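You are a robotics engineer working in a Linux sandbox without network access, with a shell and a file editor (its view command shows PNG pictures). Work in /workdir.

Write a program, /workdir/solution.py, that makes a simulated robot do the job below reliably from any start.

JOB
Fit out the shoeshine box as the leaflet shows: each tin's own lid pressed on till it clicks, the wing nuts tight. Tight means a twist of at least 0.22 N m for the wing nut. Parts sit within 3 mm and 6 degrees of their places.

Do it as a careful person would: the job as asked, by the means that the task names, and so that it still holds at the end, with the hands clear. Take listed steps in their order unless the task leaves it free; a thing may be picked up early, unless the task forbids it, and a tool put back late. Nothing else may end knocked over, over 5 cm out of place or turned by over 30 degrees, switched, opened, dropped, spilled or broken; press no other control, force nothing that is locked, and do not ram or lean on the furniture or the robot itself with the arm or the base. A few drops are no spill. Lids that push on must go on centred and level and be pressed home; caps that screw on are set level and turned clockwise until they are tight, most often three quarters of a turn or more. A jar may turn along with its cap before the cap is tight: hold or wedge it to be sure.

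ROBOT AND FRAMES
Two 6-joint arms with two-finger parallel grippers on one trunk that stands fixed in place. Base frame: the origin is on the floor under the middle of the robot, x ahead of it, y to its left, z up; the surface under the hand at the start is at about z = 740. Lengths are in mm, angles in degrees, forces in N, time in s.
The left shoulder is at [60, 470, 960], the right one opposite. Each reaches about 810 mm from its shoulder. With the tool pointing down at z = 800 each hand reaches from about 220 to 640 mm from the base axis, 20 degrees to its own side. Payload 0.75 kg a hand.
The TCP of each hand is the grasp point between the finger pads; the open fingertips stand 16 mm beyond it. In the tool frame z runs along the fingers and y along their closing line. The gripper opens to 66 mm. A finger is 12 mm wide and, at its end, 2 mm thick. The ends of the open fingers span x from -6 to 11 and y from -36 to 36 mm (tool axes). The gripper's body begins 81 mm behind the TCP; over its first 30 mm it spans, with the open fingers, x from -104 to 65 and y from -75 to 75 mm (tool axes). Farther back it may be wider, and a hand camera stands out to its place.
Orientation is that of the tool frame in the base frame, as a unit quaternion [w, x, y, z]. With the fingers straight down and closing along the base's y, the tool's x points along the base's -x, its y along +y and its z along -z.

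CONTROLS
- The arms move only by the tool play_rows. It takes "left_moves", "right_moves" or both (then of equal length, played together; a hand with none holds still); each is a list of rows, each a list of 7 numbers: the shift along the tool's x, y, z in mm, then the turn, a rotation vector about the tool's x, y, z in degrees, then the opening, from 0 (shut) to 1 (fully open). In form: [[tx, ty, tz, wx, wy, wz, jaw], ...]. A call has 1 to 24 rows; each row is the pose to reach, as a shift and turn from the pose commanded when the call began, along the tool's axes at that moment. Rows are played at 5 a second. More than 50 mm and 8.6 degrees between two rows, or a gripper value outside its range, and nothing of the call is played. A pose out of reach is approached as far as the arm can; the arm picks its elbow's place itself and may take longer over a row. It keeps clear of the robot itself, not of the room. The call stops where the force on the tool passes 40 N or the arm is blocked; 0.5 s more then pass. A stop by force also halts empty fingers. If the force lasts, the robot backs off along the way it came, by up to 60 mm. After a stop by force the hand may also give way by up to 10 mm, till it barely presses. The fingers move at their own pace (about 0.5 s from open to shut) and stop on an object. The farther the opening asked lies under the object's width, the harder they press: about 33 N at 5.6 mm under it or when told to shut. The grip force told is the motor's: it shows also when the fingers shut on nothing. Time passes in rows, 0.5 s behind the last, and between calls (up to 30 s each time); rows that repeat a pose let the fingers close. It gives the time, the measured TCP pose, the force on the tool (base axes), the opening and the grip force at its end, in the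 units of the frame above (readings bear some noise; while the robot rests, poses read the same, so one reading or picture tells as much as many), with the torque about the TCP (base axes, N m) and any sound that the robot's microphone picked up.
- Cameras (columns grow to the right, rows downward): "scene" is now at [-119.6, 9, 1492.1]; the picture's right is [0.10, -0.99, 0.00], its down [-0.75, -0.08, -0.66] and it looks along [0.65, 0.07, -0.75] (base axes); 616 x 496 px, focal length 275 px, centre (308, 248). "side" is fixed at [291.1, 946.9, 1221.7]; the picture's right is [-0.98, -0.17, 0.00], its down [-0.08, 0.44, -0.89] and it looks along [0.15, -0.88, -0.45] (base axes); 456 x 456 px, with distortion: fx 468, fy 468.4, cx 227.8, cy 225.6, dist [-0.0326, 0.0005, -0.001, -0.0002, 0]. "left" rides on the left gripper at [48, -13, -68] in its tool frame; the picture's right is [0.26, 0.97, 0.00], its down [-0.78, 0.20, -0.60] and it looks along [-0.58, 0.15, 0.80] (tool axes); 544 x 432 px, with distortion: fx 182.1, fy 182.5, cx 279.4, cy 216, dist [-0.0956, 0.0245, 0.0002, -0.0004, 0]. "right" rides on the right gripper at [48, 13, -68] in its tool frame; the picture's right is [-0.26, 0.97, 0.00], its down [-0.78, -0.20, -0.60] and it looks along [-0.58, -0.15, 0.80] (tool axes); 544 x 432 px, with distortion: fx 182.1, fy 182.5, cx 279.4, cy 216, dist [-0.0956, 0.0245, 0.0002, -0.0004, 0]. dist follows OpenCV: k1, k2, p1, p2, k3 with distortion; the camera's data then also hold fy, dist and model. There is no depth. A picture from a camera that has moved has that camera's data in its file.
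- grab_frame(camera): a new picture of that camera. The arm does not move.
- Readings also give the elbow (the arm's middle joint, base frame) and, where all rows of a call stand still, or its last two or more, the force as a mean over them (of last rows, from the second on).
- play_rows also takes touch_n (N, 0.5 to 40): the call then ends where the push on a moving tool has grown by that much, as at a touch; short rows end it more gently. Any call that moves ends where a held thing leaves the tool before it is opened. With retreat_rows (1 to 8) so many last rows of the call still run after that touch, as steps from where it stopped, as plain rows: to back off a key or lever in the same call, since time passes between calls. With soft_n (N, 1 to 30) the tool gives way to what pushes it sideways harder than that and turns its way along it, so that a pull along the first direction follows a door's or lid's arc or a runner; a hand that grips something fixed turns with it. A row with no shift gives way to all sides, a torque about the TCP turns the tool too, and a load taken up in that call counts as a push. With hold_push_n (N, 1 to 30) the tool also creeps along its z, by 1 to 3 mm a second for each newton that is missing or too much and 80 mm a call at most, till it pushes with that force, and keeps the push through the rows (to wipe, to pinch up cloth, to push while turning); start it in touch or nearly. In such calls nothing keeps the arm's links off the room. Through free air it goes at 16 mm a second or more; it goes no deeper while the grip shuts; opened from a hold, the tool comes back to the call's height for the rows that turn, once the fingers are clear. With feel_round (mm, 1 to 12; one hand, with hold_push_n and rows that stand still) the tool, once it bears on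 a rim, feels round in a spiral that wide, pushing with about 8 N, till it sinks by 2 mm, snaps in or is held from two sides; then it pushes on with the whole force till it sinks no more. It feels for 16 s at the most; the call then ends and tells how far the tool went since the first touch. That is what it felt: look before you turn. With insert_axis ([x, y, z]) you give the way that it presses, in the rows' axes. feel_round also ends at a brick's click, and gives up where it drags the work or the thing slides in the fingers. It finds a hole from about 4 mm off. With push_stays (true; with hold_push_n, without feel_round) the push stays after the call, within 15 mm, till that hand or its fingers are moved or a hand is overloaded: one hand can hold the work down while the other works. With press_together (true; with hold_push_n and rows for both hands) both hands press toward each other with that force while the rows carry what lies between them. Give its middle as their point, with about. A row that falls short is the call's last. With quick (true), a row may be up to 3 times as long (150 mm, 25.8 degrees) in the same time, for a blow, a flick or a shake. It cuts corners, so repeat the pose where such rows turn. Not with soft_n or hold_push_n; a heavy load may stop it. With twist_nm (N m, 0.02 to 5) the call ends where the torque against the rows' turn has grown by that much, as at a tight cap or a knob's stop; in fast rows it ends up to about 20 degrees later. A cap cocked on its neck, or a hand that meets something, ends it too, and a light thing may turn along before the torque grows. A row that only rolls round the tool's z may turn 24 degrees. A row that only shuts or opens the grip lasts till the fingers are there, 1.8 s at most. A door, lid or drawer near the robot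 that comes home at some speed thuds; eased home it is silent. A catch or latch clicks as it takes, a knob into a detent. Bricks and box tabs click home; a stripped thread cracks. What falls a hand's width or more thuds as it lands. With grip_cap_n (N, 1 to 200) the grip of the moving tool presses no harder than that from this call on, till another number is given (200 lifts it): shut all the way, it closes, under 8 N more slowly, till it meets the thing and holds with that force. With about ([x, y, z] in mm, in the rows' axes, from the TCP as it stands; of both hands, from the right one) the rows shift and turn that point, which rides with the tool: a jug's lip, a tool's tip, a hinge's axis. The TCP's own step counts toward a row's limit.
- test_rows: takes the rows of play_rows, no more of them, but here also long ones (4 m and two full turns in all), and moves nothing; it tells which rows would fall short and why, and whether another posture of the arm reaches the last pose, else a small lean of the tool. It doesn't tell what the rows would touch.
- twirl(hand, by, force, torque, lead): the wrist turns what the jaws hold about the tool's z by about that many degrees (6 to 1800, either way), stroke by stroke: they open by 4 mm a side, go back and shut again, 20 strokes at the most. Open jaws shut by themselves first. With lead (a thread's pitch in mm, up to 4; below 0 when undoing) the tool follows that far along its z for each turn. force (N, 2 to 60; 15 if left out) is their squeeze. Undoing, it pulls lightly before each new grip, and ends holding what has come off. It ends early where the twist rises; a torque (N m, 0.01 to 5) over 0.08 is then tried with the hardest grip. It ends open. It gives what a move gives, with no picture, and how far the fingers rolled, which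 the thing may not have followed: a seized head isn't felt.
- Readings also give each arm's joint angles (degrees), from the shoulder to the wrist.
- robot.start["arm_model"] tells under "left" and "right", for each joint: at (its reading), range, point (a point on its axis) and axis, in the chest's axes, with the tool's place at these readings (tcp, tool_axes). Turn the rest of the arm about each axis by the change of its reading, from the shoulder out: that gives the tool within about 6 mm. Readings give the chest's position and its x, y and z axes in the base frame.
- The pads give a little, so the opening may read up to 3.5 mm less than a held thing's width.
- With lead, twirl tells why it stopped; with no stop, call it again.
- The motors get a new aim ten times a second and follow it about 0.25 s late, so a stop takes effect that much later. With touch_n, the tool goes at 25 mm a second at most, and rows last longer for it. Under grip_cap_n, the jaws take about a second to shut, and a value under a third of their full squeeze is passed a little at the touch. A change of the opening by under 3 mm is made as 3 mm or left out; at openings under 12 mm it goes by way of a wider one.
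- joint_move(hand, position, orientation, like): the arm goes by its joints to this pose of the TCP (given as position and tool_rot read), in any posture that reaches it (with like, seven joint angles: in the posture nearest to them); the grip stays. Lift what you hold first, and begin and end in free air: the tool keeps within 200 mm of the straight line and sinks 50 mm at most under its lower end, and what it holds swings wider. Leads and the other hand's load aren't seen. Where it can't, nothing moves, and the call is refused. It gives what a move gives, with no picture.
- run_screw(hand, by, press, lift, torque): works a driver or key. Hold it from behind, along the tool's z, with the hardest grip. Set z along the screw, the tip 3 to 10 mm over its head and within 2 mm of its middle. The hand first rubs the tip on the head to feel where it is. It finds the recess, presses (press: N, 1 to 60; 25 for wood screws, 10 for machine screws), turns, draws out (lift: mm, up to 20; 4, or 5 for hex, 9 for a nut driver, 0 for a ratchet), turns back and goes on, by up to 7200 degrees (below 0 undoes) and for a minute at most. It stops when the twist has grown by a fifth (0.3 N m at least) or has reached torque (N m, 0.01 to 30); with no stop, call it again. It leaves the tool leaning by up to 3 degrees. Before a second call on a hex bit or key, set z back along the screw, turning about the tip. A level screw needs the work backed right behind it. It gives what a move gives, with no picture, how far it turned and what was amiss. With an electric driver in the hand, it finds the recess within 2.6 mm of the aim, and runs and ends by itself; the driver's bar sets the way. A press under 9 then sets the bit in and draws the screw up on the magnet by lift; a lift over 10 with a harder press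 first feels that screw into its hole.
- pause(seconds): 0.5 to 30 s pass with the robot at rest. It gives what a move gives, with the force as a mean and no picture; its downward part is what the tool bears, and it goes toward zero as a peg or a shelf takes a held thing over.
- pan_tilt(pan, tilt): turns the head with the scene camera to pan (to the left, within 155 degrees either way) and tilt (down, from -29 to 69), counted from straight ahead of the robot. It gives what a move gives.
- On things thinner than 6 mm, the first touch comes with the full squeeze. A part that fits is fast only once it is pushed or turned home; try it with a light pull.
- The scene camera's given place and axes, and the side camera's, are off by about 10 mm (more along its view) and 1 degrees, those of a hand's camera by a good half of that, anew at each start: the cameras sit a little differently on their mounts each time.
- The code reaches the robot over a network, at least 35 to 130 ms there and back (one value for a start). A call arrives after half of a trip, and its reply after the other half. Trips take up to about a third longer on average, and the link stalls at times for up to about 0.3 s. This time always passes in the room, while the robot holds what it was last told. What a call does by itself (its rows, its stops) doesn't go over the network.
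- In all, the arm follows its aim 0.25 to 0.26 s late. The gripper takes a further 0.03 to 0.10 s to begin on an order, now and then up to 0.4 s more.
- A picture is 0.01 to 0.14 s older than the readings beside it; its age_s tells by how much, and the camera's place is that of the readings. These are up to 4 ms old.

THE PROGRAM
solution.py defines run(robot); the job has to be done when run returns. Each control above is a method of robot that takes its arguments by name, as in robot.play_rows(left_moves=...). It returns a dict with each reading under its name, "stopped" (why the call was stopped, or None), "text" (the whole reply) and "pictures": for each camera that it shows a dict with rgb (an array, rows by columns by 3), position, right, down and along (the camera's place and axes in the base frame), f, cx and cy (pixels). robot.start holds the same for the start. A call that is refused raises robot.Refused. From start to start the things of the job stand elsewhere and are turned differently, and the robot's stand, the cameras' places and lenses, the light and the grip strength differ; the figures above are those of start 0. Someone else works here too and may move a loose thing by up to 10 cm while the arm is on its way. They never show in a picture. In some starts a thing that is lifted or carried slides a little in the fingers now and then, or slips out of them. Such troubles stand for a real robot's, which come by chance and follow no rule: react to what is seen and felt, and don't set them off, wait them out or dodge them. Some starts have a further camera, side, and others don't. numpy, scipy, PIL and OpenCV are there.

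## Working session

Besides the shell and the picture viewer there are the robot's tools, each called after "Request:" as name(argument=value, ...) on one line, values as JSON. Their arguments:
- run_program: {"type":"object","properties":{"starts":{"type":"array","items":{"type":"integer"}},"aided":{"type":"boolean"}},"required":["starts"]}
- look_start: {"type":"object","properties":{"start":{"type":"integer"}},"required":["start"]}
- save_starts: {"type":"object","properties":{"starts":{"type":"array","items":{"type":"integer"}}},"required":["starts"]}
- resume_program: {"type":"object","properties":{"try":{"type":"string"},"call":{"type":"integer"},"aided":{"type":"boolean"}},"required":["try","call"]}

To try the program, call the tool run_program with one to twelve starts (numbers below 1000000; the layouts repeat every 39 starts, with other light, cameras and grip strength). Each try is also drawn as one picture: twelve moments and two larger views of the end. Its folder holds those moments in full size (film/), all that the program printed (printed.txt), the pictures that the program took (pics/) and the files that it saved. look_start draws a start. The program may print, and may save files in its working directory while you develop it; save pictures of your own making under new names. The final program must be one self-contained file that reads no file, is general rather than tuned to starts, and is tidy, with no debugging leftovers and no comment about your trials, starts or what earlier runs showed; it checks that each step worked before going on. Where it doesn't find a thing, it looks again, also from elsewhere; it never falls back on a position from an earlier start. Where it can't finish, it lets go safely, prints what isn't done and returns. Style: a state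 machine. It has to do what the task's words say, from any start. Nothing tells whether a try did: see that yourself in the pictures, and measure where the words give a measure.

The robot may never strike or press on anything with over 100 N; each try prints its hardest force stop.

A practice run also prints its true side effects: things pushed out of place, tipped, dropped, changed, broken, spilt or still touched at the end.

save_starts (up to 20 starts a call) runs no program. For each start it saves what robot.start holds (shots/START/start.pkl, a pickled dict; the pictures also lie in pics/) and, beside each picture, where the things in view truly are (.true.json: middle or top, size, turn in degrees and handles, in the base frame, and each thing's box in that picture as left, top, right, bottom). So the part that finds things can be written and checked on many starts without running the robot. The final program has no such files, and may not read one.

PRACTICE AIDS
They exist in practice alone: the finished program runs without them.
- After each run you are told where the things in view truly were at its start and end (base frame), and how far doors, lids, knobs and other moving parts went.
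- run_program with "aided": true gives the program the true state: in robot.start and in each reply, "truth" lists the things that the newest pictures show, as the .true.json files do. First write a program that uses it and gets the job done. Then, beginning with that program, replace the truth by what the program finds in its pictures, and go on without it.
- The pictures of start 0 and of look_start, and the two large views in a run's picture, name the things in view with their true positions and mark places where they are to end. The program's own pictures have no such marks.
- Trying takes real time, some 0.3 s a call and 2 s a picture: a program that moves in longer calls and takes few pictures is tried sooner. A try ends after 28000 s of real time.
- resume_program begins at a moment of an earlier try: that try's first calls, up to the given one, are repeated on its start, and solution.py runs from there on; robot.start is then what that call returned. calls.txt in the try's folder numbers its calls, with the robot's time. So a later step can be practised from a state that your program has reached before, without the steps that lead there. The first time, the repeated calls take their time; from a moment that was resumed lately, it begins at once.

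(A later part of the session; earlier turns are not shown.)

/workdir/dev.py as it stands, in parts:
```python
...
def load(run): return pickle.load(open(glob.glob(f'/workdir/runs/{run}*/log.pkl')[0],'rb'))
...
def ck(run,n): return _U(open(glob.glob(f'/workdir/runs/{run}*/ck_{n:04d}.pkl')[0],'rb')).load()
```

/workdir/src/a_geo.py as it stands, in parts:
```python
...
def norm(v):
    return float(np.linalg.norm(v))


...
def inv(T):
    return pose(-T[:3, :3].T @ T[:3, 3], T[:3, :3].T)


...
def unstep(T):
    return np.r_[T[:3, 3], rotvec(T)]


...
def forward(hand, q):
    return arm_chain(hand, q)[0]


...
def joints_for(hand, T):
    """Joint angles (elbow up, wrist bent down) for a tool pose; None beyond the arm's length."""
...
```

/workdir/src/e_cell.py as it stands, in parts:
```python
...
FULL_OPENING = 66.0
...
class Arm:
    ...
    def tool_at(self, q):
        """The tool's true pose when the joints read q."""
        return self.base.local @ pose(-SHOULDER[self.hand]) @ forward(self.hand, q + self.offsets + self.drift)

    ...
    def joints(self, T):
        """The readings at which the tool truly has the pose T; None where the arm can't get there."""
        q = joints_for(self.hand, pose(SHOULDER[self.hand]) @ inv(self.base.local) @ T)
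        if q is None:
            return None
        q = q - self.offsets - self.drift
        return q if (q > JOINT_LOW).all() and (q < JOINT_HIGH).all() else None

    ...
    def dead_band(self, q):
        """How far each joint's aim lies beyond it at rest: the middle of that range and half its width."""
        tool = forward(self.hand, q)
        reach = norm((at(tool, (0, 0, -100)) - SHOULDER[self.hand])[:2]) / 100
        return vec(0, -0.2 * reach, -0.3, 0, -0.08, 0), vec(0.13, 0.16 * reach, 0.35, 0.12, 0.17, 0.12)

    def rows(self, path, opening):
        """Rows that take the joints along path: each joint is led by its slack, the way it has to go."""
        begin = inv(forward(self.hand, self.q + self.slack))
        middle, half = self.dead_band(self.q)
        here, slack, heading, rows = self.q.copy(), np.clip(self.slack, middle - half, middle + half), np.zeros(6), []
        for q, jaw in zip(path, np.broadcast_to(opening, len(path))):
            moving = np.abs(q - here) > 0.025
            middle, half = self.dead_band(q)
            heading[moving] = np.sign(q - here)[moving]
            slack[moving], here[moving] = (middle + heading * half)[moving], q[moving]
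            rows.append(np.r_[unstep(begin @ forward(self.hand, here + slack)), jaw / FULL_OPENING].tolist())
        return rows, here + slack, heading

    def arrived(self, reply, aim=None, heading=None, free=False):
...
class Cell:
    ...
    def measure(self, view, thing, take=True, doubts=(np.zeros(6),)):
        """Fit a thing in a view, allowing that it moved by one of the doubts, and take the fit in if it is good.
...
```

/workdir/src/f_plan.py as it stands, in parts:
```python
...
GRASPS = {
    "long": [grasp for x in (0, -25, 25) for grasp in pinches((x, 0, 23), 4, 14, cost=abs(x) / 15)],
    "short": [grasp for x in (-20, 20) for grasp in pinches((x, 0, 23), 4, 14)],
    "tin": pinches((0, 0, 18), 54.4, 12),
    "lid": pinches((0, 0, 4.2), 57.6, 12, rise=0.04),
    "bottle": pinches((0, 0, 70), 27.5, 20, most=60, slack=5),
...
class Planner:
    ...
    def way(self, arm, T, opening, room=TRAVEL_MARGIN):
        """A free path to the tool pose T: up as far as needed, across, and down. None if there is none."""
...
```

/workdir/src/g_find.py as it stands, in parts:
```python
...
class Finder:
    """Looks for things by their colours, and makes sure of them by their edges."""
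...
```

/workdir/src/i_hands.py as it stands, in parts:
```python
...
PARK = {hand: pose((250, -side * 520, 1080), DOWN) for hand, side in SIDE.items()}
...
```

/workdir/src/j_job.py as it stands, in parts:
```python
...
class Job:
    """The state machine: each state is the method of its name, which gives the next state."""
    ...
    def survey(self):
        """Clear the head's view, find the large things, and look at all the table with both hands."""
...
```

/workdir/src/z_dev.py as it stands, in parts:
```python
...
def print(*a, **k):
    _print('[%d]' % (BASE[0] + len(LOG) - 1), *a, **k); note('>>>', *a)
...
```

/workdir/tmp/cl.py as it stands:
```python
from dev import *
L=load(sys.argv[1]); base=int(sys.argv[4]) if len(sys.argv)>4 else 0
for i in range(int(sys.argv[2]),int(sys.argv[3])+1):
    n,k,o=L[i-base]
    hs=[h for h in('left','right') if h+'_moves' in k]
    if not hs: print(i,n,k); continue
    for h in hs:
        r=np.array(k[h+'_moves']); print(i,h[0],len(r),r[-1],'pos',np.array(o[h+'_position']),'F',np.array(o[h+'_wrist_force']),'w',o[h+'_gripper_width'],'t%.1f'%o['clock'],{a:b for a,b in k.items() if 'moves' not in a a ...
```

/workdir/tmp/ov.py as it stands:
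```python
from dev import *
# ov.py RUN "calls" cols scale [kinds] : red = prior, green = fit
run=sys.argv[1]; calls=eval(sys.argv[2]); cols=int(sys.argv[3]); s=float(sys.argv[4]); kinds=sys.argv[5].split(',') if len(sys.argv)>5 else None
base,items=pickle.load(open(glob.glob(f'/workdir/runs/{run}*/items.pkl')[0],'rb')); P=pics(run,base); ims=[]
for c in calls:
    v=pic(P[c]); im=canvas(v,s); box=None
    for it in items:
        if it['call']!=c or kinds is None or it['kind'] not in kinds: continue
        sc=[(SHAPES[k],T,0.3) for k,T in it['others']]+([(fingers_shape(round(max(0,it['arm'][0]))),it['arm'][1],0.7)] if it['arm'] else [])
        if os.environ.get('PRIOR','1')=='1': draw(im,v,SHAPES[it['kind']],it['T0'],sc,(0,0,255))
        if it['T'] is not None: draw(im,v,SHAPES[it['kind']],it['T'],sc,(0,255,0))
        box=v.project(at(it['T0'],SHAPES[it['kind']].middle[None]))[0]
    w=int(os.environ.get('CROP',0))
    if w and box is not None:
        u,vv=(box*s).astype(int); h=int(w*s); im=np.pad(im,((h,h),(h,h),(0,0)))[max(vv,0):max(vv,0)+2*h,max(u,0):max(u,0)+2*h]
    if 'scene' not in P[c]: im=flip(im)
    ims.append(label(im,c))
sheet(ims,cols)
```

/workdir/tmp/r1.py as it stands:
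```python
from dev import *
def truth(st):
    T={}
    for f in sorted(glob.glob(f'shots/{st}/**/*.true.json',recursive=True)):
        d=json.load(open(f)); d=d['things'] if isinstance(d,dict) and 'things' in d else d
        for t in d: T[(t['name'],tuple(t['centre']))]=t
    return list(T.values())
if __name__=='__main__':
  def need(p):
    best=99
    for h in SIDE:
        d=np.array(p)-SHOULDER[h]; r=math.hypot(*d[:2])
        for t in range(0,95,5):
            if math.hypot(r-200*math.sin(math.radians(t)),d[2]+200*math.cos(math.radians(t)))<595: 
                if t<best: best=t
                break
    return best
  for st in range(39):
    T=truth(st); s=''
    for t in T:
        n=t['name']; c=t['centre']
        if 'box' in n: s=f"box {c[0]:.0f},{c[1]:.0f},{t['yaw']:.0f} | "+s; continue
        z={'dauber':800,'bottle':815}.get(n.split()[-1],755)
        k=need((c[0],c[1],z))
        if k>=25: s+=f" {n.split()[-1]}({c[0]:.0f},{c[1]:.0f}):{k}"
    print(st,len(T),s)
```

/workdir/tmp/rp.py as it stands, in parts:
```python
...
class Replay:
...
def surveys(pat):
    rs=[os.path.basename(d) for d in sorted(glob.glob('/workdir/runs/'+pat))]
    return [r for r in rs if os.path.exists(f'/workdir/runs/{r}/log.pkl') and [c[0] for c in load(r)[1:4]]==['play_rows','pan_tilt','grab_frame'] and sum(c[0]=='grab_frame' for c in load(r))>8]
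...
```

View /workdir/tmp/a.png

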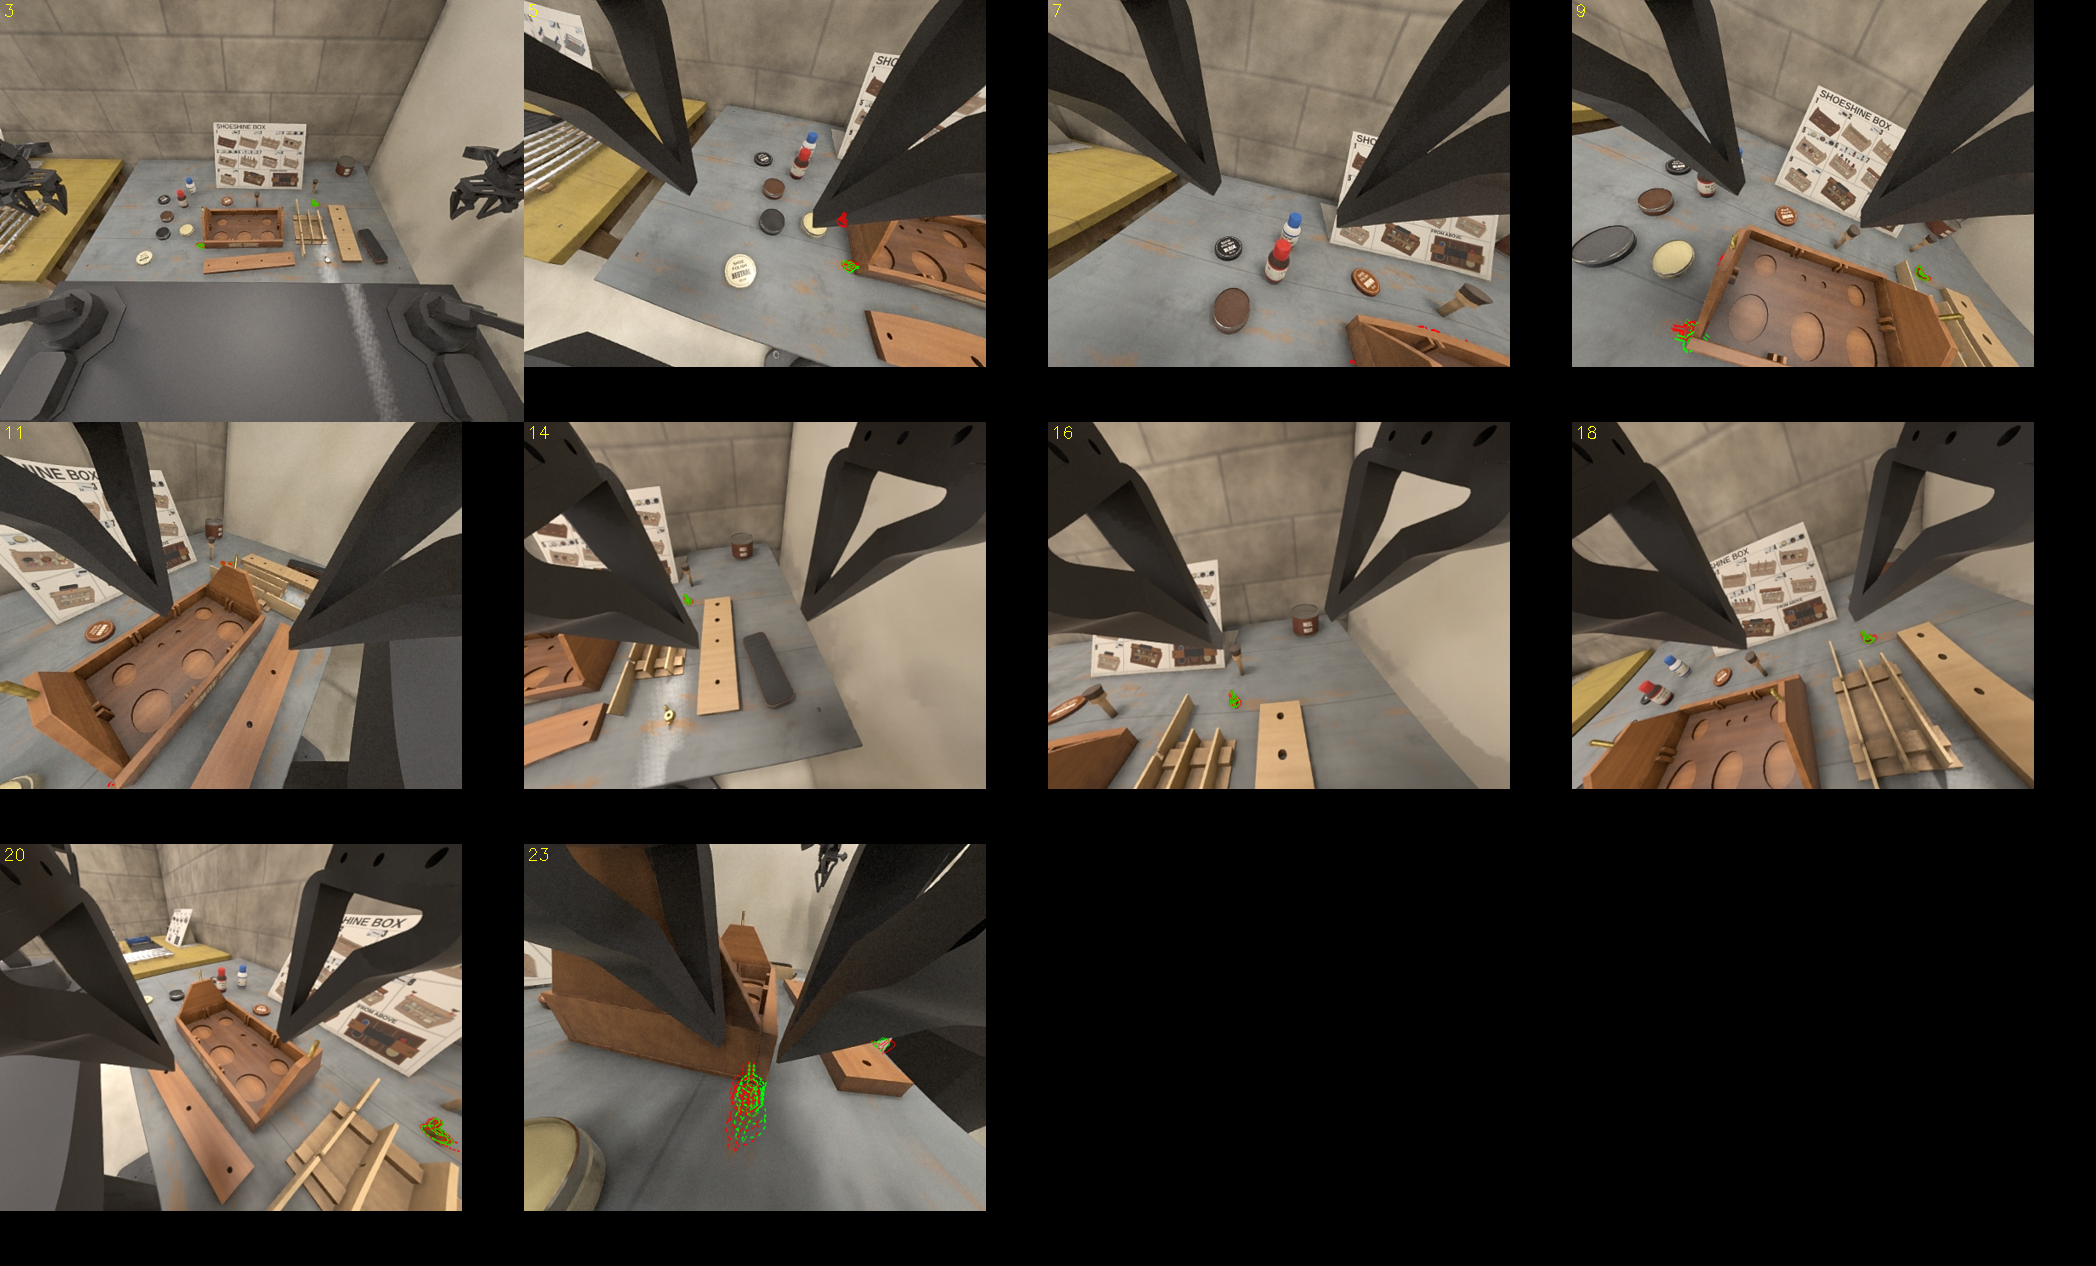

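```bash
cd /workdir && cat dev.py | head -80; cat > tmp/q1.py <<'EOF'
from dev import *
L=pickle.load(open('runs/044_start185/log.pkl','rb'))
print(L[97][2]['text'])
print(np.array(L[97][1]['right_moves']))
job=ck('044_start185',98); a=job.cell.arms['right']
print(a.q,a.slack,a.offsets,a.drift)
EOF
./py tmp/q1.py
```

```text
import glob,pickle,sys,os,json,time
for _f in sorted(glob.glob(os.environ.get('SRC','/workdir/src')+'/[a-y]_*.py')): exec(compile(open(_f).read(),_f,'exec'))
sys.path.insert(0,'/workdir/tmp')
from mont import mont
np.set_printoptions(precision=2,suppress=True,linewidth=190)
def rp(o,h):
    q=o[h+'_tool_rot']; return pose(o[h+'_position'],Rotation.from_quat([q[1],q[2],q[3],q[0]]).as_matrix())
def load(run): return pickle.load(open(glob.glob(f'/workdir/runs/{run}*/log.pkl')[0],'rb'))
def canvas(view,s=3,gamma=0.8):
    a=(255*(view.rgb[:,:,::-1]/255)**gamma).astype(np.uint8)
    return cv2.resize(a,None,fx=s,fy=s,interpolation=cv2.INTER_CUBIC)
def draw(im,view,shape,T,screens=(),col=(0,255,0)):
    s=im.shape[1]/view.width
    rows=seen_pieces(view,shape,T,screens)[0]
    a=view.project(at(T,rows[:,:3]-rows[:,3:6]*.6)); b=view.project(at(T,rows[:,:3]+rows[:,3:6]*.6))
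    for p,q in zip(a,b): cv2.line(im,tuple(np.rint(((p+.5)*s-.5)*16).astype(int)),tuple(np.rint(((q+.5)*s-.5)*16).astype(int)),col,1,cv2.LINE_AA,4)
    return im
def flip(im): return cv2.rotate(im,cv2.ROTATE_180)
def adj(T):
    R=T[:3,:3]; A=np.zeros((6,6)); A[:3,:3]=R; A[3:,3:]=R; A[:3,3:]=skew(T[:3,3])@R*math.pi/180; return A
def refine(build,P,free,items,iters=6,verbose=True,blurs=(1.5,1.2,1.0,0.8,0.7,0.7)):
    """items: list of dict(view,T,screens[,spread]); refines params P[free] and poses jointly"""
    for it in range(iters):
        cache={}
        def shapes(kw):
            key=tuple(kw.items())
            if key not in cache: cache[key]=(build(**P,**kw),[build(**{**P,n:P[n]+0.003},**kw) for n in free])
            return cache[key]
        n=len(free); H=np.eye(n)/3.0**2; g=np.zeros(n); keep=[]; tot=0; cnt=0
        for I in items:
            v,T=I['view'],I['T']; shape,alt=shapes(I.get('kw',{}))
            rows,idx=seen_pieces(v,shape,T,I.get('screens',()))
            if len(rows)<6: keep.append(None); continue
            e=Edges(v,rows,T,4); eye=inv(T)[:3,3]
            base=shape.pieces(eye)[0]
            Jp=[]
            for a in alt:
                r2=a.pieces(eye)[0] if len(a.cones) else a.rows
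                Jp.append(((r2[idx,:3]-rows[:,:3])/0.003*e.slopes).sum(1) if len(r2)==len(base) else np.zeros(len(rows)))
            Jp=np.array(Jp).T.reshape(len(rows),n)
            off,tr=e.nearest(np.zeros(6),blurs[min(it,len(blurs)-1)]); w=tr*e.weights/0.7**2
            A=(e.jacobian*w[:,None]).T@e.jacobian+np.linalg.inv(I.get('spread',np.eye(6)*25)); B=(e.jacobian*w[:,None]).T@Jp; b=(e.jacobian*w[:,None]).T@off
            if 'T0' in I: b=b-np.linalg.inv(I['spread'])@unstep(inv(I['T0'])@T)
            Ai=np.linalg.inv(A); H+=(Jp*w[:,None]).T@Jp-B.T@Ai@B; g+=(Jp*w[:,None]).T@off-B.T@Ai@b; keep.append((Ai,B,b))
            tot+=tr@e.weights; cnt+=e.weights.sum()
        d=np.linalg.solve(H,g)*1.3
        for k,nm in enumerate(free): P[nm]+=d[k]
        for I,K in zip(items,keep):
            if K: I['T']=I['T']@step(K[0]@(K[2]-K[1]@d))
    sd=np.sqrt(np.diag(np.linalg.inv(H)))
    if verbose: print('score %.3f'%(tot/cnt),' '.join(f'{n}={P[n]:.2f}({s:.2f})' for n,s in zip(free,sd)))
    return P
def pic(path):
    d=json.load(open(path+'.json')); d['rgb']=cv2.imread(path+'.png')[:,:,::-1]; return View(d)
def pics(run,base=0):
    """call number -> picture path (without extension)"""
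    d=glob.glob(f'/workdir/runs/{run}*')[0]; log=load(run)
    calls=[base+i for i,c in enumerate(log) if c[0]=='grab_frame']
    fs=sorted(glob.glob(d+'/pics/*.png'),key=lambda f:int(os.path.basename(f).split('_')[0]))
    return dict(zip(calls[::-1],[f[:-4] for f in fs[::-1]]))
def sheet(ims,cols,out='/workdir/tmp/a.png'):
    h=max(a.shape[0] for a in ims); w=max(a.shape[1] for a in ims)
    ims=[cv2.copyMakeBorder(a,0,h-a.shape[0],0,w-a.shape[1],0) for a in ims]
    while len(ims)%cols: ims.append(ims[0]*0)
    cv2.imwrite(out,np.vstack([np.hstack(ims[i:i+cols]) for i in range(0,len(ims),cols)]))
def label(im,t): im=im.copy(); cv2.putText(im,str(t),(3,16),0,.55,(0,255,255),1); return im
class _U(pickle.Unpickler):
    def persistent_load(s, i): return None if i=='robot' else State[i[6:]] if i.startswith('state') else globals()[i[6:]] if i.startswith('class') else SHAPES[i[6:]]
def ck(run,n): return _U(open(glob.glob(f'/workdir/runs/{run}*/ck_{n:04d}.pkl')[0],'rb')).load()
clock: 265.0
left_position: [246.5, 519.2, 1081.3]
left_tool_rot: [-0.002, -0.001, 1.0, -0.003]
left_wrist_force: [1.6, 0.7, 1.7]
left_wrist_torque: [0.06, -0.07, -0.01]
left_gripper_width: 66.1
left_grip_force: 0.1
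left_joint angles: [-15.0, -31.1, 0.0, 114.7, 0.2, 96.8, -14.9]
left_elbow: [-40.0, 443.1, 1248.0]
right_position: [661.1, -120.5, 823.3]
right_tool_rot: [0.371, -0.457, 0.808, 0.023]
right_wrist_force: [-8.2, -4.0, 2.4]
right_wrist_torque: [-0.16, 0.13, 0.05]
right_gripper_width: 66.1
right_grip_force: 0.0
right_joint angles: [29.5, 55.2, 0.0, 57.2, 5.9, 24.2, -34.0]
right_elbow: [303.9, -332.0, 1082.0]
right joints allow a turn about the tool's z of: [210.0, -140.0]
chest position: [-0.0, -0.0, 960.3]
chest axes: [[1.0, 0.0, 0.0], [0.0, 1.0, 0.0], [0.0, 0.0, 1.0]]
head pan, tilt: [-0.1, 48.0]
[[ -26.97  -10.9   -20.4     0.85   -0.73   -0.98    1.  ]
 [ -39.02  -14.67  -30.89    0.8    -0.62   -0.98    1.  ]
 [ -51.02  -18.41  -41.39    0.76   -0.5    -0.98    1.  ]
 [ -45.31    0.6   -11.09   -1.17    4.04    1.44    1.  ]
 [ -56.07   12.51    7.11   -1.26    7.31    2.51    1.  ]
 [ -68.62   23.51   24.19   -0.49   10.07    3.37    1.  ]
 [ -83.35   33.98   40.3     0.98   12.17    4.04    1.  ]
 [-100.53   44.42   55.54    3.     13.48    4.57    1.  ]
 [-120.32   55.37   69.93    5.37   13.91    5.01    1.  ]
 [-142.77   67.39   83.4     7.89   13.44    5.39    1.  ]
 [-167.77   81.05   95.85   10.37   12.06    5.77    1.  ]
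 [-145.62   90.55  111.34    9.9    12.57    5.87    1.  ]
 [-128.27   96.83  125.61    9.88   12.56    5.88    1.  ]]
[ 29.47  55.2   57.26   6.02  24.06 -34.01] [ 0.12 -0.23 -0.01  0.15 -0.2  -0.17] [-0.24 -0.08  0.06  0.09 -2.44 -2.13] [ 0. -0. -0. -0.  0. -0.]
```

```bash
cd /workdir && cat > tmp/q1.py <<'EOF'
from dev import *
job=ck('044_start185',98); a=job.cell.arms['right']
T=a.tool_at(joints_for('right',PARK['right']))
p=job.planner.way(a,T,66)
print(np.array(p[:4])); print(np.array(a.rows(p[:4],66)[0]))
print(a.q,a.joints(a.T))
a=job.cell.arms['left']; print(a.q,a.slack)
EOF
./py tmp/q1.py; tail -30 runs/044_start185/calls.txt | cut -c1-300 | head -24
```

```text
[[ 27.55  51.46  59.76   5.75  27.18 -33.17]
 [ 25.63  47.73  62.26   5.49  30.31 -32.34]
 [ 23.7   43.99  64.75   5.23  33.44 -31.5 ]
 [ 21.78  40.26  67.25   4.97  36.57 -30.66]]
[[  -8.76  -32.34  -37.49    1.17    0.84    2.07    1.  ]
 [  -1.15  -51.67  -61.36    1.31    3.01    4.05    1.  ]
 [   7.59  -69.24  -86.19    1.45    5.18    6.08    1.  ]
 [  17.36  -84.96 -111.86    1.6     7.34    8.16    1.  ]]
[ 29.47  55.2   57.26   6.02  24.06 -34.01] [ 29.47  55.2   57.26   6.02  24.06 -34.01]
[-14.64 -30.85 114.43  -0.06  96.63 -14.65] [-0.14 -0.69  0.09  0.14 -0.05 -0.15]
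69 201.8 s play_rows
70 202.7 s play_rows
71 203.7 s play_rows
72 208.8 s play_rows
73 208.8 s grab_frame
74 210.2 s play_rows
75 210.3 s grab_frame
76 211.8 s play_rows
77 212.6 s play_rows
78 213.4 s play_rows
79 214.7 s play_rows
80 217.7 s play_rows
81 219.0 s play_rows
82 220.6 s play_rows
83 220.7 s grab_frame
84 222.6 s play_rows
85 222.7 s grab_frame
86 226.7 s play_rows
87 232.1 s play_rows
88 232.2 s grab_frame
89 232.5 s grab_frame
90 238.1 s play_rows
91 239.1 s play_rows
92 239.2 s grab_frame
```

```bash
cd /workdir && cat > tmp/e1.py <<'EOF'
from tmp.ed import *
sub('src/e_cell.py','''        begin = inv(forward(self.hand, self.q + self.slack))
        middle, half = self.dead_band(self.q)
''','''        aim, (middle, half) = self.q + self.slack, self.dead_band(self.q)
        begin = inv(forward(self.hand, aim))
''')
sub('src/e_cell.py','''            rows.append(np.r_[unstep(begin @ forward(self.hand, here + slack)), jaw / FULL_OPENING].tolist())
        return rows, here + slack, heading
''','''            stride = unstep(inv(forward(self.hand, aim)) @ forward(self.hand, here + slack))
            aim = aim + (here + slack - aim) / max(1.0, norm(stride[:3]) / 48, norm(stride[3:]) / 8.2)
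            rows.append(np.r_[unstep(begin @ forward(self.hand, aim)), jaw / FULL_OPENING].tolist())
        return rows, aim, heading
''')
EOF
./py tmp/e1.py; cat tmp/rp.py; for s in 187 190 193 194; do echo "#### $s"; grep "==\|>>>\|locate\|!!" runs/044_start$s/trace.txt | cut -c1-200 > tmp/t$s.txt; wc -l tmp/t$s.txt; done; grep -n "bar" tmp/t187.txt | head -20; tail -42 tmp/t187.txt | head -24
```

```text
# replay of a recorded survey through the real Job; usage: rp.py PATTERN [v]
from dev import *
from r1 import truth
def kind_of(n):
    for w in ('box','long','short','lid','tin','bottle','dauber','bar','pad','nut'):
        if w in n: return w
class Replay:
    class Refused(Exception): pass
    def __init__(s,run):
        s.log=load(run); s.P=pics(run); s.i=0; s.start=s.log[0][2]
        for h in('left','right'): s.start['pictures'][h]['rgb']=np.zeros((432,544,3),np.uint8)
    def nxt(s): return next((i for i in range(s.i+1,len(s.log)) if s.log[i][0]=='grab_frame'),len(s.log))
    def play_rows(s,**k):
        h=list(k)[0]; c=[i for i in range(s.i+1,s.nxt()) if s.log[i][0]=='play_rows' and h in s.log[i][1]]
        return s.log[c[-1] if c else s.i-1][2]
    def pan_tilt(s,**k): return {}
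    def grab_frame(s,camera):
        s.i=s.nxt(); o=s.log[s.i][2]; d=dict(o['pictures'][camera]); d['rgb']=cv2.imread(s.P[s.i]+'.png')[:,:,::-1]; return dict(pictures={camera:d})
def start_of(run): return int(run.split('start')[1])
def errors(run,job):
    out={}
    for t in job.things:
        ts=[u for u in truth(start_of(run)%39) if kind_of(u['name'])==t.kind and (t.colour is None or t.colour in u['name'])]
        out[t.name]=max(out.get(t.name,0),999 if not t.known else min(norm(at(t.T,t.shape.middle)[:2]-u['centre'][:2]) for u in ts) if ts else 0)
    return out
def surveys(pat):
    rs=[os.path.basename(d) for d in sorted(glob.glob('/workdir/runs/'+pat))]
    return [r for r in rs if os.path.exists(f'/workdir/runs/{r}/log.pkl') and [c[0] for c in load(r)[1:4]]==['play_rows','pan_tilt','grab_frame'] and sum(c[0]=='grab_frame' for c in load(r))>8]
if __name__=='__main__':
    if len(sys.argv)>2:
        _m=Cell.measure
        def m(self,view,t,take=True,**k):
            f=_m(self,view,t,take,**k)
            if t.kind in('box','bar','table','leaflet') and (take or sys._getframe(1).f_code.co_name!='<genexpr>'): print(' ',view.arm.hand[0] if view.arm else 'h',t.kind,f and '%.2f/%.0f'%(f.score,f.amount),t.T[:2,3].round(),'*'*take,end=';')
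            return f
        Cell.measure=m
    _ag=Finder.agreement; AG=[]
    def ag(s,v,t): AG.append(_ag(s,v,t)); return AG[-1]
    Finder.agreement=ag
    for run in surveys(sys.argv[1]):
        del AG[:]
        t0=time.time(); job=Job(Replay(run)); job.survey(); e=errors(run,job)
        print(run,'%.0fs box %.0f worst'%(time.time()-t0,e['box']),{k:round(v) for k,v in e.items() if v>16},'table',job.finder.table.T[:2,3].round(),len(AG)//6,np.round(AG[-6:],2),flush=True)
#### 187
110 tmp/t187.txt
#### 190
198 tmp/t190.txt
#### 193
90 tmp/t193.txt
#### 194
69 tmp/t194.txt
2:== [21-21] t32 cpu1 PLAN -> APPROACH footrest bar at (304.9 124.0 740.0) -> (335.0 390.0 740.0) left cost 0.3 lean 10 drop 0
108:>>> not done: black lid, brown lid, neutral lid, blue bottle, dauber, dauber, red bottle, bar, nut, nut, pad
[310]   locate black lid 6 merit 1.20 (786.4 106.3 797.1) tilt 149 yaw 153 (5, 5, 5, 10, 10, 10) cpu 14 true [([306.0, 344.0, 745.0], 0)]
== [298-310] t580 cpu44 TRACE -> LOOK_OVER 
== [310-312] t599 cpu0 LOOK_OVER -> PLAN 
== [312-312] t599 cpu1 PLAN -> SLIDE 
>>> SLIDE: no fingertip gets at the black lid
== [312-312] t599 cpu0 SLIDE -> RECOVER 
== [312-312] t599 cpu0 RECOVER -> LOOK_OVER 
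== [312-313] t599 cpu0 LOOK_OVER -> PLAN missing ['black lid']
== [313-313] t599 cpu0 PLAN -> TRACE 
[317]   locate black lid 2 merit 0.72 (394.0 -541.0 745.1) tilt 0 yaw 0 (3, 3, 0.02, 0.02, 0.02, 0.02) cpu 1 true [([306.0, 344.0, 745.0], 0)]
[320]   locate black lid 3 merit 1.15 (780.1 109.7 799.4) tilt 146 yaw 156 (5, 5, 5, 10, 10, 10) cpu 8 true [([306.0, 344.0, 745.0], 0)]
== [313-320] t615 cpu9 TRACE -> LOOK_OVER 
== [320-323] t629 cpu0 LOOK_OVER -> PLAN 
== [323-323] t629 cpu1 PLAN -> SLIDE 
>>> SLIDE: no fingertip gets at the black lid
== [323-323] t629 cpu0 SLIDE -> RECOVER 
== [323-323] t629 cpu0 RECOVER -> LOOK_OVER 
== [323-324] t629 cpu0 LOOK_OVER -> PLAN missing ['black lid']
== [324-324] t629 cpu0 PLAN -> TRACE 
[328]   locate black lid 2 merit 0.73 (487.3 161.4 745.1) tilt 0 yaw 0 (3, 3, 0.02, 0.02, 0.02, 0.02) cpu 1 true [([306.0, 344.0, 745.0], 0)]
[330]   locate black lid 3 merit 1.16 (785.5 115.0 800.4) tilt 152 yaw 156 (5, 5, 5, 10, 10, 10) cpu 9 true [([306.0, 344.0, 745.0], 0)]
== [324-330] t644 cpu10 TRACE -> LOOK_OVER 
== [330-332] t658 cpu0 LOOK_OVER -> PLAN 
== [332-332] t658 cpu1 PLAN -> SLIDE 
```

```bash
cd /workdir && head -8 tmp/t187.txt; sed -n 70,88p tmp/t187.txt; PRIOR=0 ./py tmp/ov.py 044_start187 "[3,5,7,9]" 4 0.85 lid
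```

```text
== [0-21] t32 cpu27 SURVEY -> PLAN 
== [21-21] t32 cpu1 PLAN -> APPROACH footrest bar at (304.9 124.0 740.0) -> (335.0 390.0 740.0) left cost 0.3 lean 10 drop 0
== [21-23] t64 cpu0 APPROACH -> PICK 
== [23-31] t72 cpu0 PICK -> SET_DOWN 
== [31-41] t88 cpu1 SET_DOWN -> LOOK_OVER (336.4 390.7 740.0) true [337.0, 391.0, 757.0] yaw 60.0 tilt 3
== [41-43] t92 cpu0 LOOK_OVER -> PLAN 
== [43-43] t92 cpu1 PLAN -> MOVE_BOX (559.2 43.8) -109 -> (420.0 50.0) -75 pull 1
== [43-62] t121 cpu1 MOVE_BOX -> LOOK_OVER (419.9 49.9) -75.5 true [421.0, 52.0, 815.0] yaw -75.0 tilt 0
== [298-310] t580 cpu44 TRACE -> LOOK_OVER 
== [310-312] t599 cpu0 LOOK_OVER -> PLAN 
== [312-312] t599 cpu1 PLAN -> SLIDE 
>>> SLIDE: no fingertip gets at the black lid
== [312-312] t599 cpu0 SLIDE -> RECOVER 
== [312-312] t599 cpu0 RECOVER -> LOOK_OVER 
== [312-313] t599 cpu0 LOOK_OVER -> PLAN missing ['black lid']
== [313-313] t599 cpu0 PLAN -> TRACE 
[317]   locate black lid 2 merit 0.72 (394.0 -541.0 745.1) tilt 0 yaw 0 (3, 3, 0.02, 0.02, 0.02, 0.02) cpu 1 true [([306.0, 344.0, 745.0], 0)]
[320]   locate black lid 3 merit 1.15 (780.1 109.7 799.4) tilt 146 yaw 156 (5, 5, 5, 10, 10, 10) cpu 8 true [([306.0, 344.0, 745.0], 0)]
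== [313-320] t615 cpu9 TRACE -> LOOK_OVER 
== [320-323] t629 cpu0 LOOK_OVER -> PLAN 
== [323-323] t629 cpu1 PLAN -> SLIDE 
>>> SLIDE: no fingertip gets at the black lid
== [323-323] t629 cpu0 SLIDE -> RECOVER 
== [323-323] t629 cpu0 RECOVER -> LOOK_OVER 
== [323-324] t629 cpu0 LOOK_OVER -> PLAN missing ['black lid']
== [324-324] t629 cpu0 PLAN -> TRACE 
[328]   locate black lid 2 merit 0.73 (487.3 161.4 745.1) tilt 0 yaw 0 (3, 3, 0.02, 0.02, 0.02, 0.02) cpu 1 true [([306.0, 344.0, 745.0], 0)]
```

View /workdir/tmp/a.png

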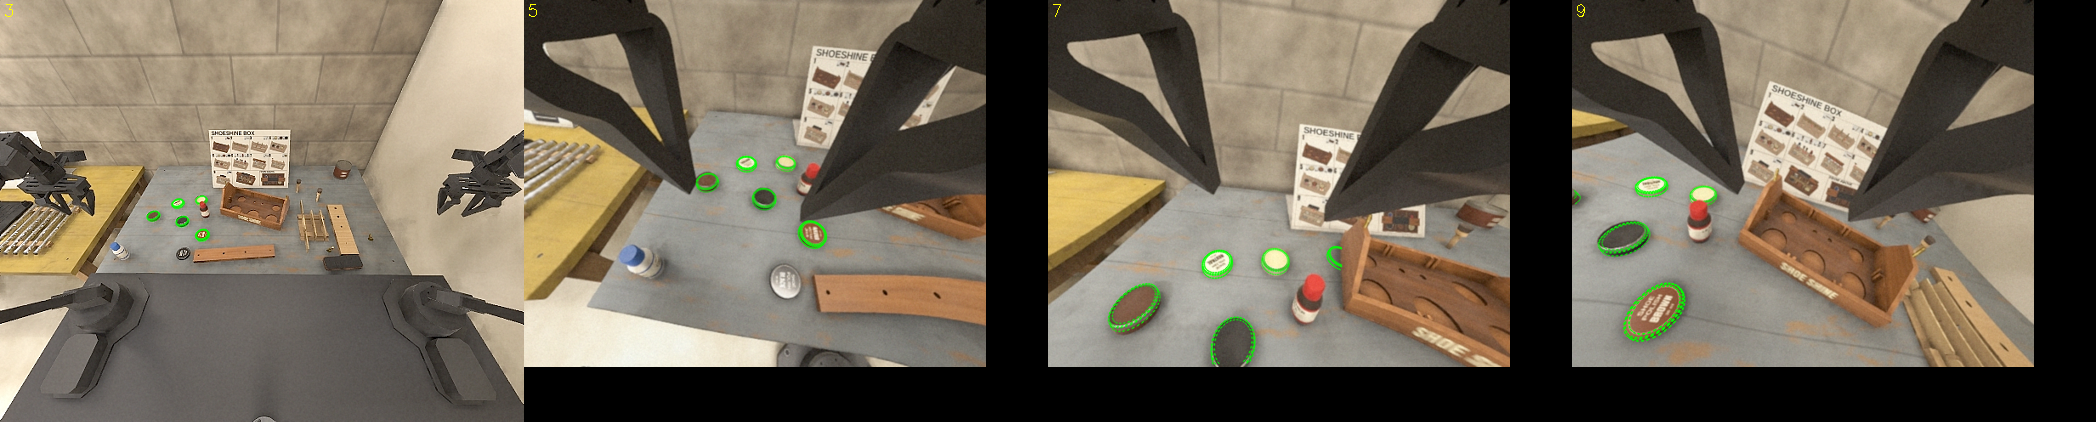

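```bash
cd /workdir && cat > tmp/st1.py <<'EOF'
from rp import *
from dev import *
runs=[r for p in ('035*','038*','043*','044*','03[2-4]*') for r in surveys(p)]
part=int(sys.argv[1]); out={}
_c=Finder.candidates; _e=Finder.edge_score; C=[]
def c(s,t,si,n):
    r=_c(s,t,si,n)
    if len(si)>1: C.extend([[t.kind,t.colour,v,T,None] for v,T in r])
    return r
def e(s,t,T,v,d):
    r=_e(s,t,T,v,d)
    for x in C:
        if x[3] is T: x[4]=r
    return r
Finder.candidates=c; Finder.edge_score=e
_fa=Finder.find_all; V=[]
def fa(s,t,v,n=None): V[:]=v; return _fa(s,t,v,n)
Finder.find_all=fa
for run in runs[part::2]:
    del C[:]
    job=Job(Replay(run)); job.survey(); F=[]
    for t in job.things:
        if t.known and t.kind in GRASPS:
            fits=[job.cell.measure(v,t,take=False) for v in V]
            F.append((t.kind,t.colour,t.T,[f and (f.score,f.amount) for f in fits]))
    out[run]=(list(C),F); pickle.dump(out,open(f'tmp/st1_{part}.pkl','wb')); print(run,flush=True)
EOF
(OMP_NUM_THREADS=1 ./py tmp/st1.py 0 > tmp/st1_0.txt 2>&1 &); (OMP_NUM_THREADS=1 ./py tmp/st1.py 1 > tmp/st1_1.txt 2>&1 &) ; sed -n 1,75p tmp/t193.txt | cut -c1-170 | grep -v "LOOK_OVER -> PLAN\|APPROACH -> PICK\|PICK ->"
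```

```text
== [0-21] t32 cpu47 SURVEY -> PLAN 
== [21-21] t32 cpu2 PLAN -> APPROACH red-capped bottle at (403.6 185.8 740.0) -> (350.0 300.0 740.0) left cost 0.0 lean 0 drop 0
== [29-38] t80 cpu1 SET_DOWN -> LOOK_OVER (350.4 298.4 740.0) true [357.0, 297.0, 784.0] yaw -12.0 tilt 0
== [40-40] t84 cpu1 PLAN -> APPROACH black tin at (580.0 228.7 740.0) -> (605.0 315.0 740.0) left cost 0.2 lean 10 drop 0
== [49-58] t103 cpu0 SET_DOWN -> LOOK_OVER (604.3 314.5 740.0) true [610.0, 311.0, 751.0] yaw 136.0 tilt 0
== [60-60] t108 cpu1 PLAN -> APPROACH neutral lid at (478.4 196.0 740.0) -> (605.0 420.0 740.0) left cost 0.0 lean 0 drop 0
== [68-77] t130 cpu0 SET_DOWN -> LOOK_OVER (605.4 420.3 740.0) true [612.0, 416.0, 745.0] yaw 95.0 tilt 0
== [79-79] t135 cpu1 PLAN -> MOVE_BOX (532.6 32.1) -176 -> (470.0 80.0) -100 pull 7
== [79-104] t175 cpu4 MOVE_BOX -> LOOK_OVER (469.0 79.3) -99.3 true [475.0, 77.0, 815.0] yaw -100.0 tilt 0
== [107-107] t184 cpu1 PLAN -> PLAN 
== [107-107] t184 cpu0 PLAN -> APPROACH long divider at (564.9 -170.8 746.0) -> box right cost 6.0 lean 35 drop 0
== [117-144] t240 cpu3 INSERT -> VERIFY 
== [144-145] t240 cpu0 VERIFY -> CHECK (1.4 0.1 0.1) true in box (-2.1 0.6 12.0) tilt 0
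== [145-145] t240 cpu0 CHECK -> LOOK_OVER 
== [148-148] t248 cpu0 PLAN -> APPROACH short divider at (557.2 -212.2 746.0) -> box right cost 7.1 lean 45 drop 0
== [158-191] t322 cpu8 INSERT -> LOOK_OVER 
== [194-194] t330 cpu0 PLAN -> TRACE 
[197]   locate short divider 2 merit 1.14 (554.4 -247.2 763.6) tilt 11 yaw 79 (10, 1.5, 0.02, 7, 0.02, 1.5) cpu 2 true [([470.0, 35.0, 770.0], 0), ([556.0, -247.0, 764.0]
[200]   locate short divider 3 merit 1.15 (550.7 -246.3 763.6) tilt 11 yaw 79 (10, 1.5, 0.02, 7, 0.02, 1.5) cpu 22 true [([470.0, 35.0, 770.0], 0), ([556.0, -247.0, 764.0
== [194-200] t344 cpu25 TRACE -> LOOK_OVER 
== [203-203] t373 cpu0 PLAN -> APPROACH short divider at (464.0 36.6 752.0) -> box left cost 0.2 lean 10 drop 0
== [213-240] t438 cpu8 INSERT -> VERIFY 
== [240-241] t438 cpu1 VERIFY -> CHECK (0.5 0.0 0.1) true in box (-47.8 0.7 12.0) tilt 0
== [241-241] t438 cpu0 CHECK -> LOOK_OVER 
>>> PLAN: there is no way to bring the short divider
== [243-243] t444 cpu1 PLAN -> RECOVER 
== [243-243] t444 cpu0 RECOVER -> LOOK_OVER 
== [244-244] t444 cpu0 PLAN -> TRACE 
[247]   locate short divider 2 merit 1.17 (555.1 -247.8 763.5) tilt 13 yaw 79 (10, 1.5, 0.02, 7, 0.02, 1.5) cpu 2 true [([488.0, 128.0, 770.0], 0), ([556.0, -247.0, 764.0
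== [244-247] t451 cpu2 TRACE -> LOOK_OVER 
>>> PLAN: there is no way to bring the short divider
== [249-249] t456 cpu1 PLAN -> RECOVER 
== [249-249] t456 cpu0 RECOVER -> LOOK_OVER 
== [250-250] t456 cpu0 PLAN -> TRACE 
[253]   locate short divider 2 merit 1.10 (549.8 -247.2 763.6) tilt 11 yaw 79 (10, 1.5, 0.02, 7, 0.02, 1.5) cpu 2 true [([488.0, 128.0, 770.0], 0), ([556.0, -247.0, 764.0
[255]   locate short divider 3 merit 1.13 (565.1 -163.1 743.0) tilt 89 yaw 79 (5, 5, 5, 10, 10, 10) cpu 21 true [([488.0, 128.0, 770.0], 0), ([556.0, -247.0, 764.0], 12)]
== [250-255] t468 cpu25 TRACE -> LOOK_OVER 
== [258-258] t498 cpu0 PLAN -> SLIDE 
>>> SLIDE: no fingertip gets at the short divider
== [258-258] t498 cpu2 SLIDE -> RECOVER 
== [258-258] t498 cpu0 RECOVER -> LOOK_OVER 
== [259-259] t498 cpu0 PLAN -> TRACE 
[262]   locate short divider 2 merit 1.01 (550.4 -247.1 763.5) tilt 13 yaw 79 (10, 1.5, 0.02, 7, 0.02, 1.5) cpu 2 true [([488.0, 128.0, 770.0], 0), ([556.0, -247.0, 764.0
[265]   locate short divider 3 merit 1.13 (565.9 -162.7 742.5) tilt 88 yaw 79 (5, 5, 5, 10, 10, 10) cpu 23 true [([488.0, 128.0, 770.0], 0), ([556.0, -247.0, 764.0], 12)]
== [259-265] t514 cpu27 TRACE -> LOOK_OVER 
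== [267-267] t544 cpu0 PLAN -> SLIDE 
>>> SLIDE: no fingertip gets at the short divider
== [267-267] t544 cpu1 SLIDE -> RECOVER 
== [267-267] t544 cpu0 RECOVER -> LOOK_OVER 
```

```bash
cd /workdir && cat > tmp/tw.py <<'EOF'
# tw.py RUN word from to : when did the truth of a thing change
from dev import *
L=load(sys.argv[1]); a,b=int(sys.argv[3]),int(sys.argv[4]); last=None
for i in range(a,min(b+1,len(L))):
    t=[(u['centre'],u['yaw'],u['tilt']) for u in L[i][2].get('truth') or [] if sys.argv[2] in u['name']]
    if t and t!=last: print(i,L[i][0],t); last=t
EOF
./py tmp/tw.py 044_start193 short 100 200; ./py tmp/cl.py 044_start193 148 162 | cut -c1-170; PRIOR=0 ./py tmp/ov.py 044_start193 "[109,111,117,151,153,158]" 3 1.0 short,long
```

```text
100 play_rows [([562.0, -214.0, 764.0], -11.0, 0), ([554.0, -256.0, 764.0], -11.0, 0)]
116 play_rows [([562.0, -214.0, 764.0], -11.0, 0), ([554.0, -255.0, 764.0], -11.0, 0)]
156 play_rows [([563.0, -210.0, 764.0], -12.0, 13), ([555.0, -246.0, 764.0], -12.0, 12)]
157 play_rows [([562.0, -210.0, 794.0], -11.0, 13), ([556.0, -247.0, 764.0], -11.0, 11)]
159 play_rows [([463.0, 32.0, 828.0], -10.0, 1), ([556.0, -247.0, 764.0], -11.0, 12)]
161 play_rows [([471.0, 30.0, 817.0], -10.0, 1), ([556.0, -247.0, 764.0], -11.0, 12)]
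163 play_rows [([469.0, 31.0, 808.0], -10.0, 1), ([556.0, -247.0, 764.0], -11.0, 12)]
164 play_rows [([468.0, 31.0, 806.0], -10.0, 1), ([556.0, -247.0, 764.0], -11.0, 12)]
168 play_rows [([468.0, 30.0, 806.0], -10.0, 0), ([556.0, -247.0, 764.0], -11.0, 12)]
169 play_rows [([469.0, 33.0, 814.0], -10.0, 0), ([556.0, -247.0, 764.0], -11.0, 12)]
170 play_rows [([468.0, 31.0, 808.0], -10.0, 0), ([556.0, -247.0, 764.0], -11.0, 12)]
171 play_rows [([468.0, 32.0, 811.0], -10.0, 0), ([556.0, -247.0, 764.0], -11.0, 12)]
172 play_rows [([467.0, 30.0, 807.0], -10.0, 0), ([556.0, -247.0, 764.0], -11.0, 12)]
175 play_rows [([468.0, 31.0, 802.0], -11.0, 0), ([556.0, -247.0, 764.0], -11.0, 12)]
176 play_rows [([468.0, 32.0, 797.0], -10.0, 1), ([556.0, -247.0, 764.0], -11.0, 12)]
179 play_rows [([469.0, 33.0, 794.0], -10.0, 0), ([556.0, -247.0, 764.0], -11.0, 12)]
180 play_rows [([470.0, 34.0, 787.0], -10.0, 0), ([556.0, -247.0, 764.0], -11.0, 12)]
181 play_rows [([469.0, 34.0, 783.0], -10.0, 0), ([556.0, -247.0, 764.0], -11.0, 12)]
184 play_rows [([470.0, 35.0, 770.0], -10.0, 0), ([556.0, -247.0, 764.0], -11.0, 12)]
189 play_rows [([471.0, 35.0, 770.0], -10.0, 0), ([556.0, -247.0, 764.0], -11.0, 12)]
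190 play_rows [([470.0, 35.0, 770.0], -10.0, 0), ([556.0, -247.0, 764.0], -11.0, 12)]
148 grab_frame {'camera': 'scene'}
149 r 24 [-281.2   133.62  143.88   48.8     4.15 -102.42    0.27] pos [ 525.6 -390.8  933.3] F [-4.7 -2.   1.3] w 18.1 t254.2   
150 r 10 [-219.03  -37.65    2.05   23.38   -3.31  -51.94    0.27] pos [ 529.7 -203.3  819.5] F [-4.9 -3.   3.1] w 18.1 t256.7   
151 grab_frame {'camera': 'right'}
152 r 2 [-18.19   6.19  15.08   3.9   -0.66   4.77   0.27] pos [ 530.  -203.8  799.6] F [0.5 1.2 2.5] w 18.1 t257.9   
153 grab_frame {'camera': 'right'}
154 r 2 [ 9.16 -2.82 -7.38  5.98  0.74  5.29  0.27] pos [ 527.9 -204.8  795.8] F [ 3.9  4.7 -5.9] w 18.1 t259.1   
155 r 3 [-21.23   2.12  20.43  -0.69  -0.25  -0.28   0.27] pos [ 529.8 -200.7  779. ] F [-3.3 -3.   4.6] w 18.1 t260.3   
156 r 1 [ 0.2   0.27 -0.35 -0.13 -0.08 -0.11  0.  ] pos [ 530.  -200.2  779.1] F [-3.7 -3.   2.9] w 2.9 t261.5   
157 r 6 [ 27.79 -10.47 -27.66   0.67   0.5    0.4    0.  ] pos [ 529.5 -201.2  808.7] F [ 5.4  4.8 -6.3] w 2.9 t263.3   
158 grab_frame {'camera': 'right'}
159 r 18 [-120.3  -219.16  -76.64   -8.98    0.49  -10.16    0.  ] pos [431.3  41.8 845.6] F [0.2 1.3 2.5] w 2.9 t267.7   
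160 grab_frame {'camera': 'right'}
161 r 3 [-0.06 -1.15 10.54  0.07  0.24  0.8   0.  ] pos [439.4  40.  834.4] F [ -5.3 -12.1   2.8] w 2.9 t269.1   
162 grab_frame {'camera': 'right'}
```

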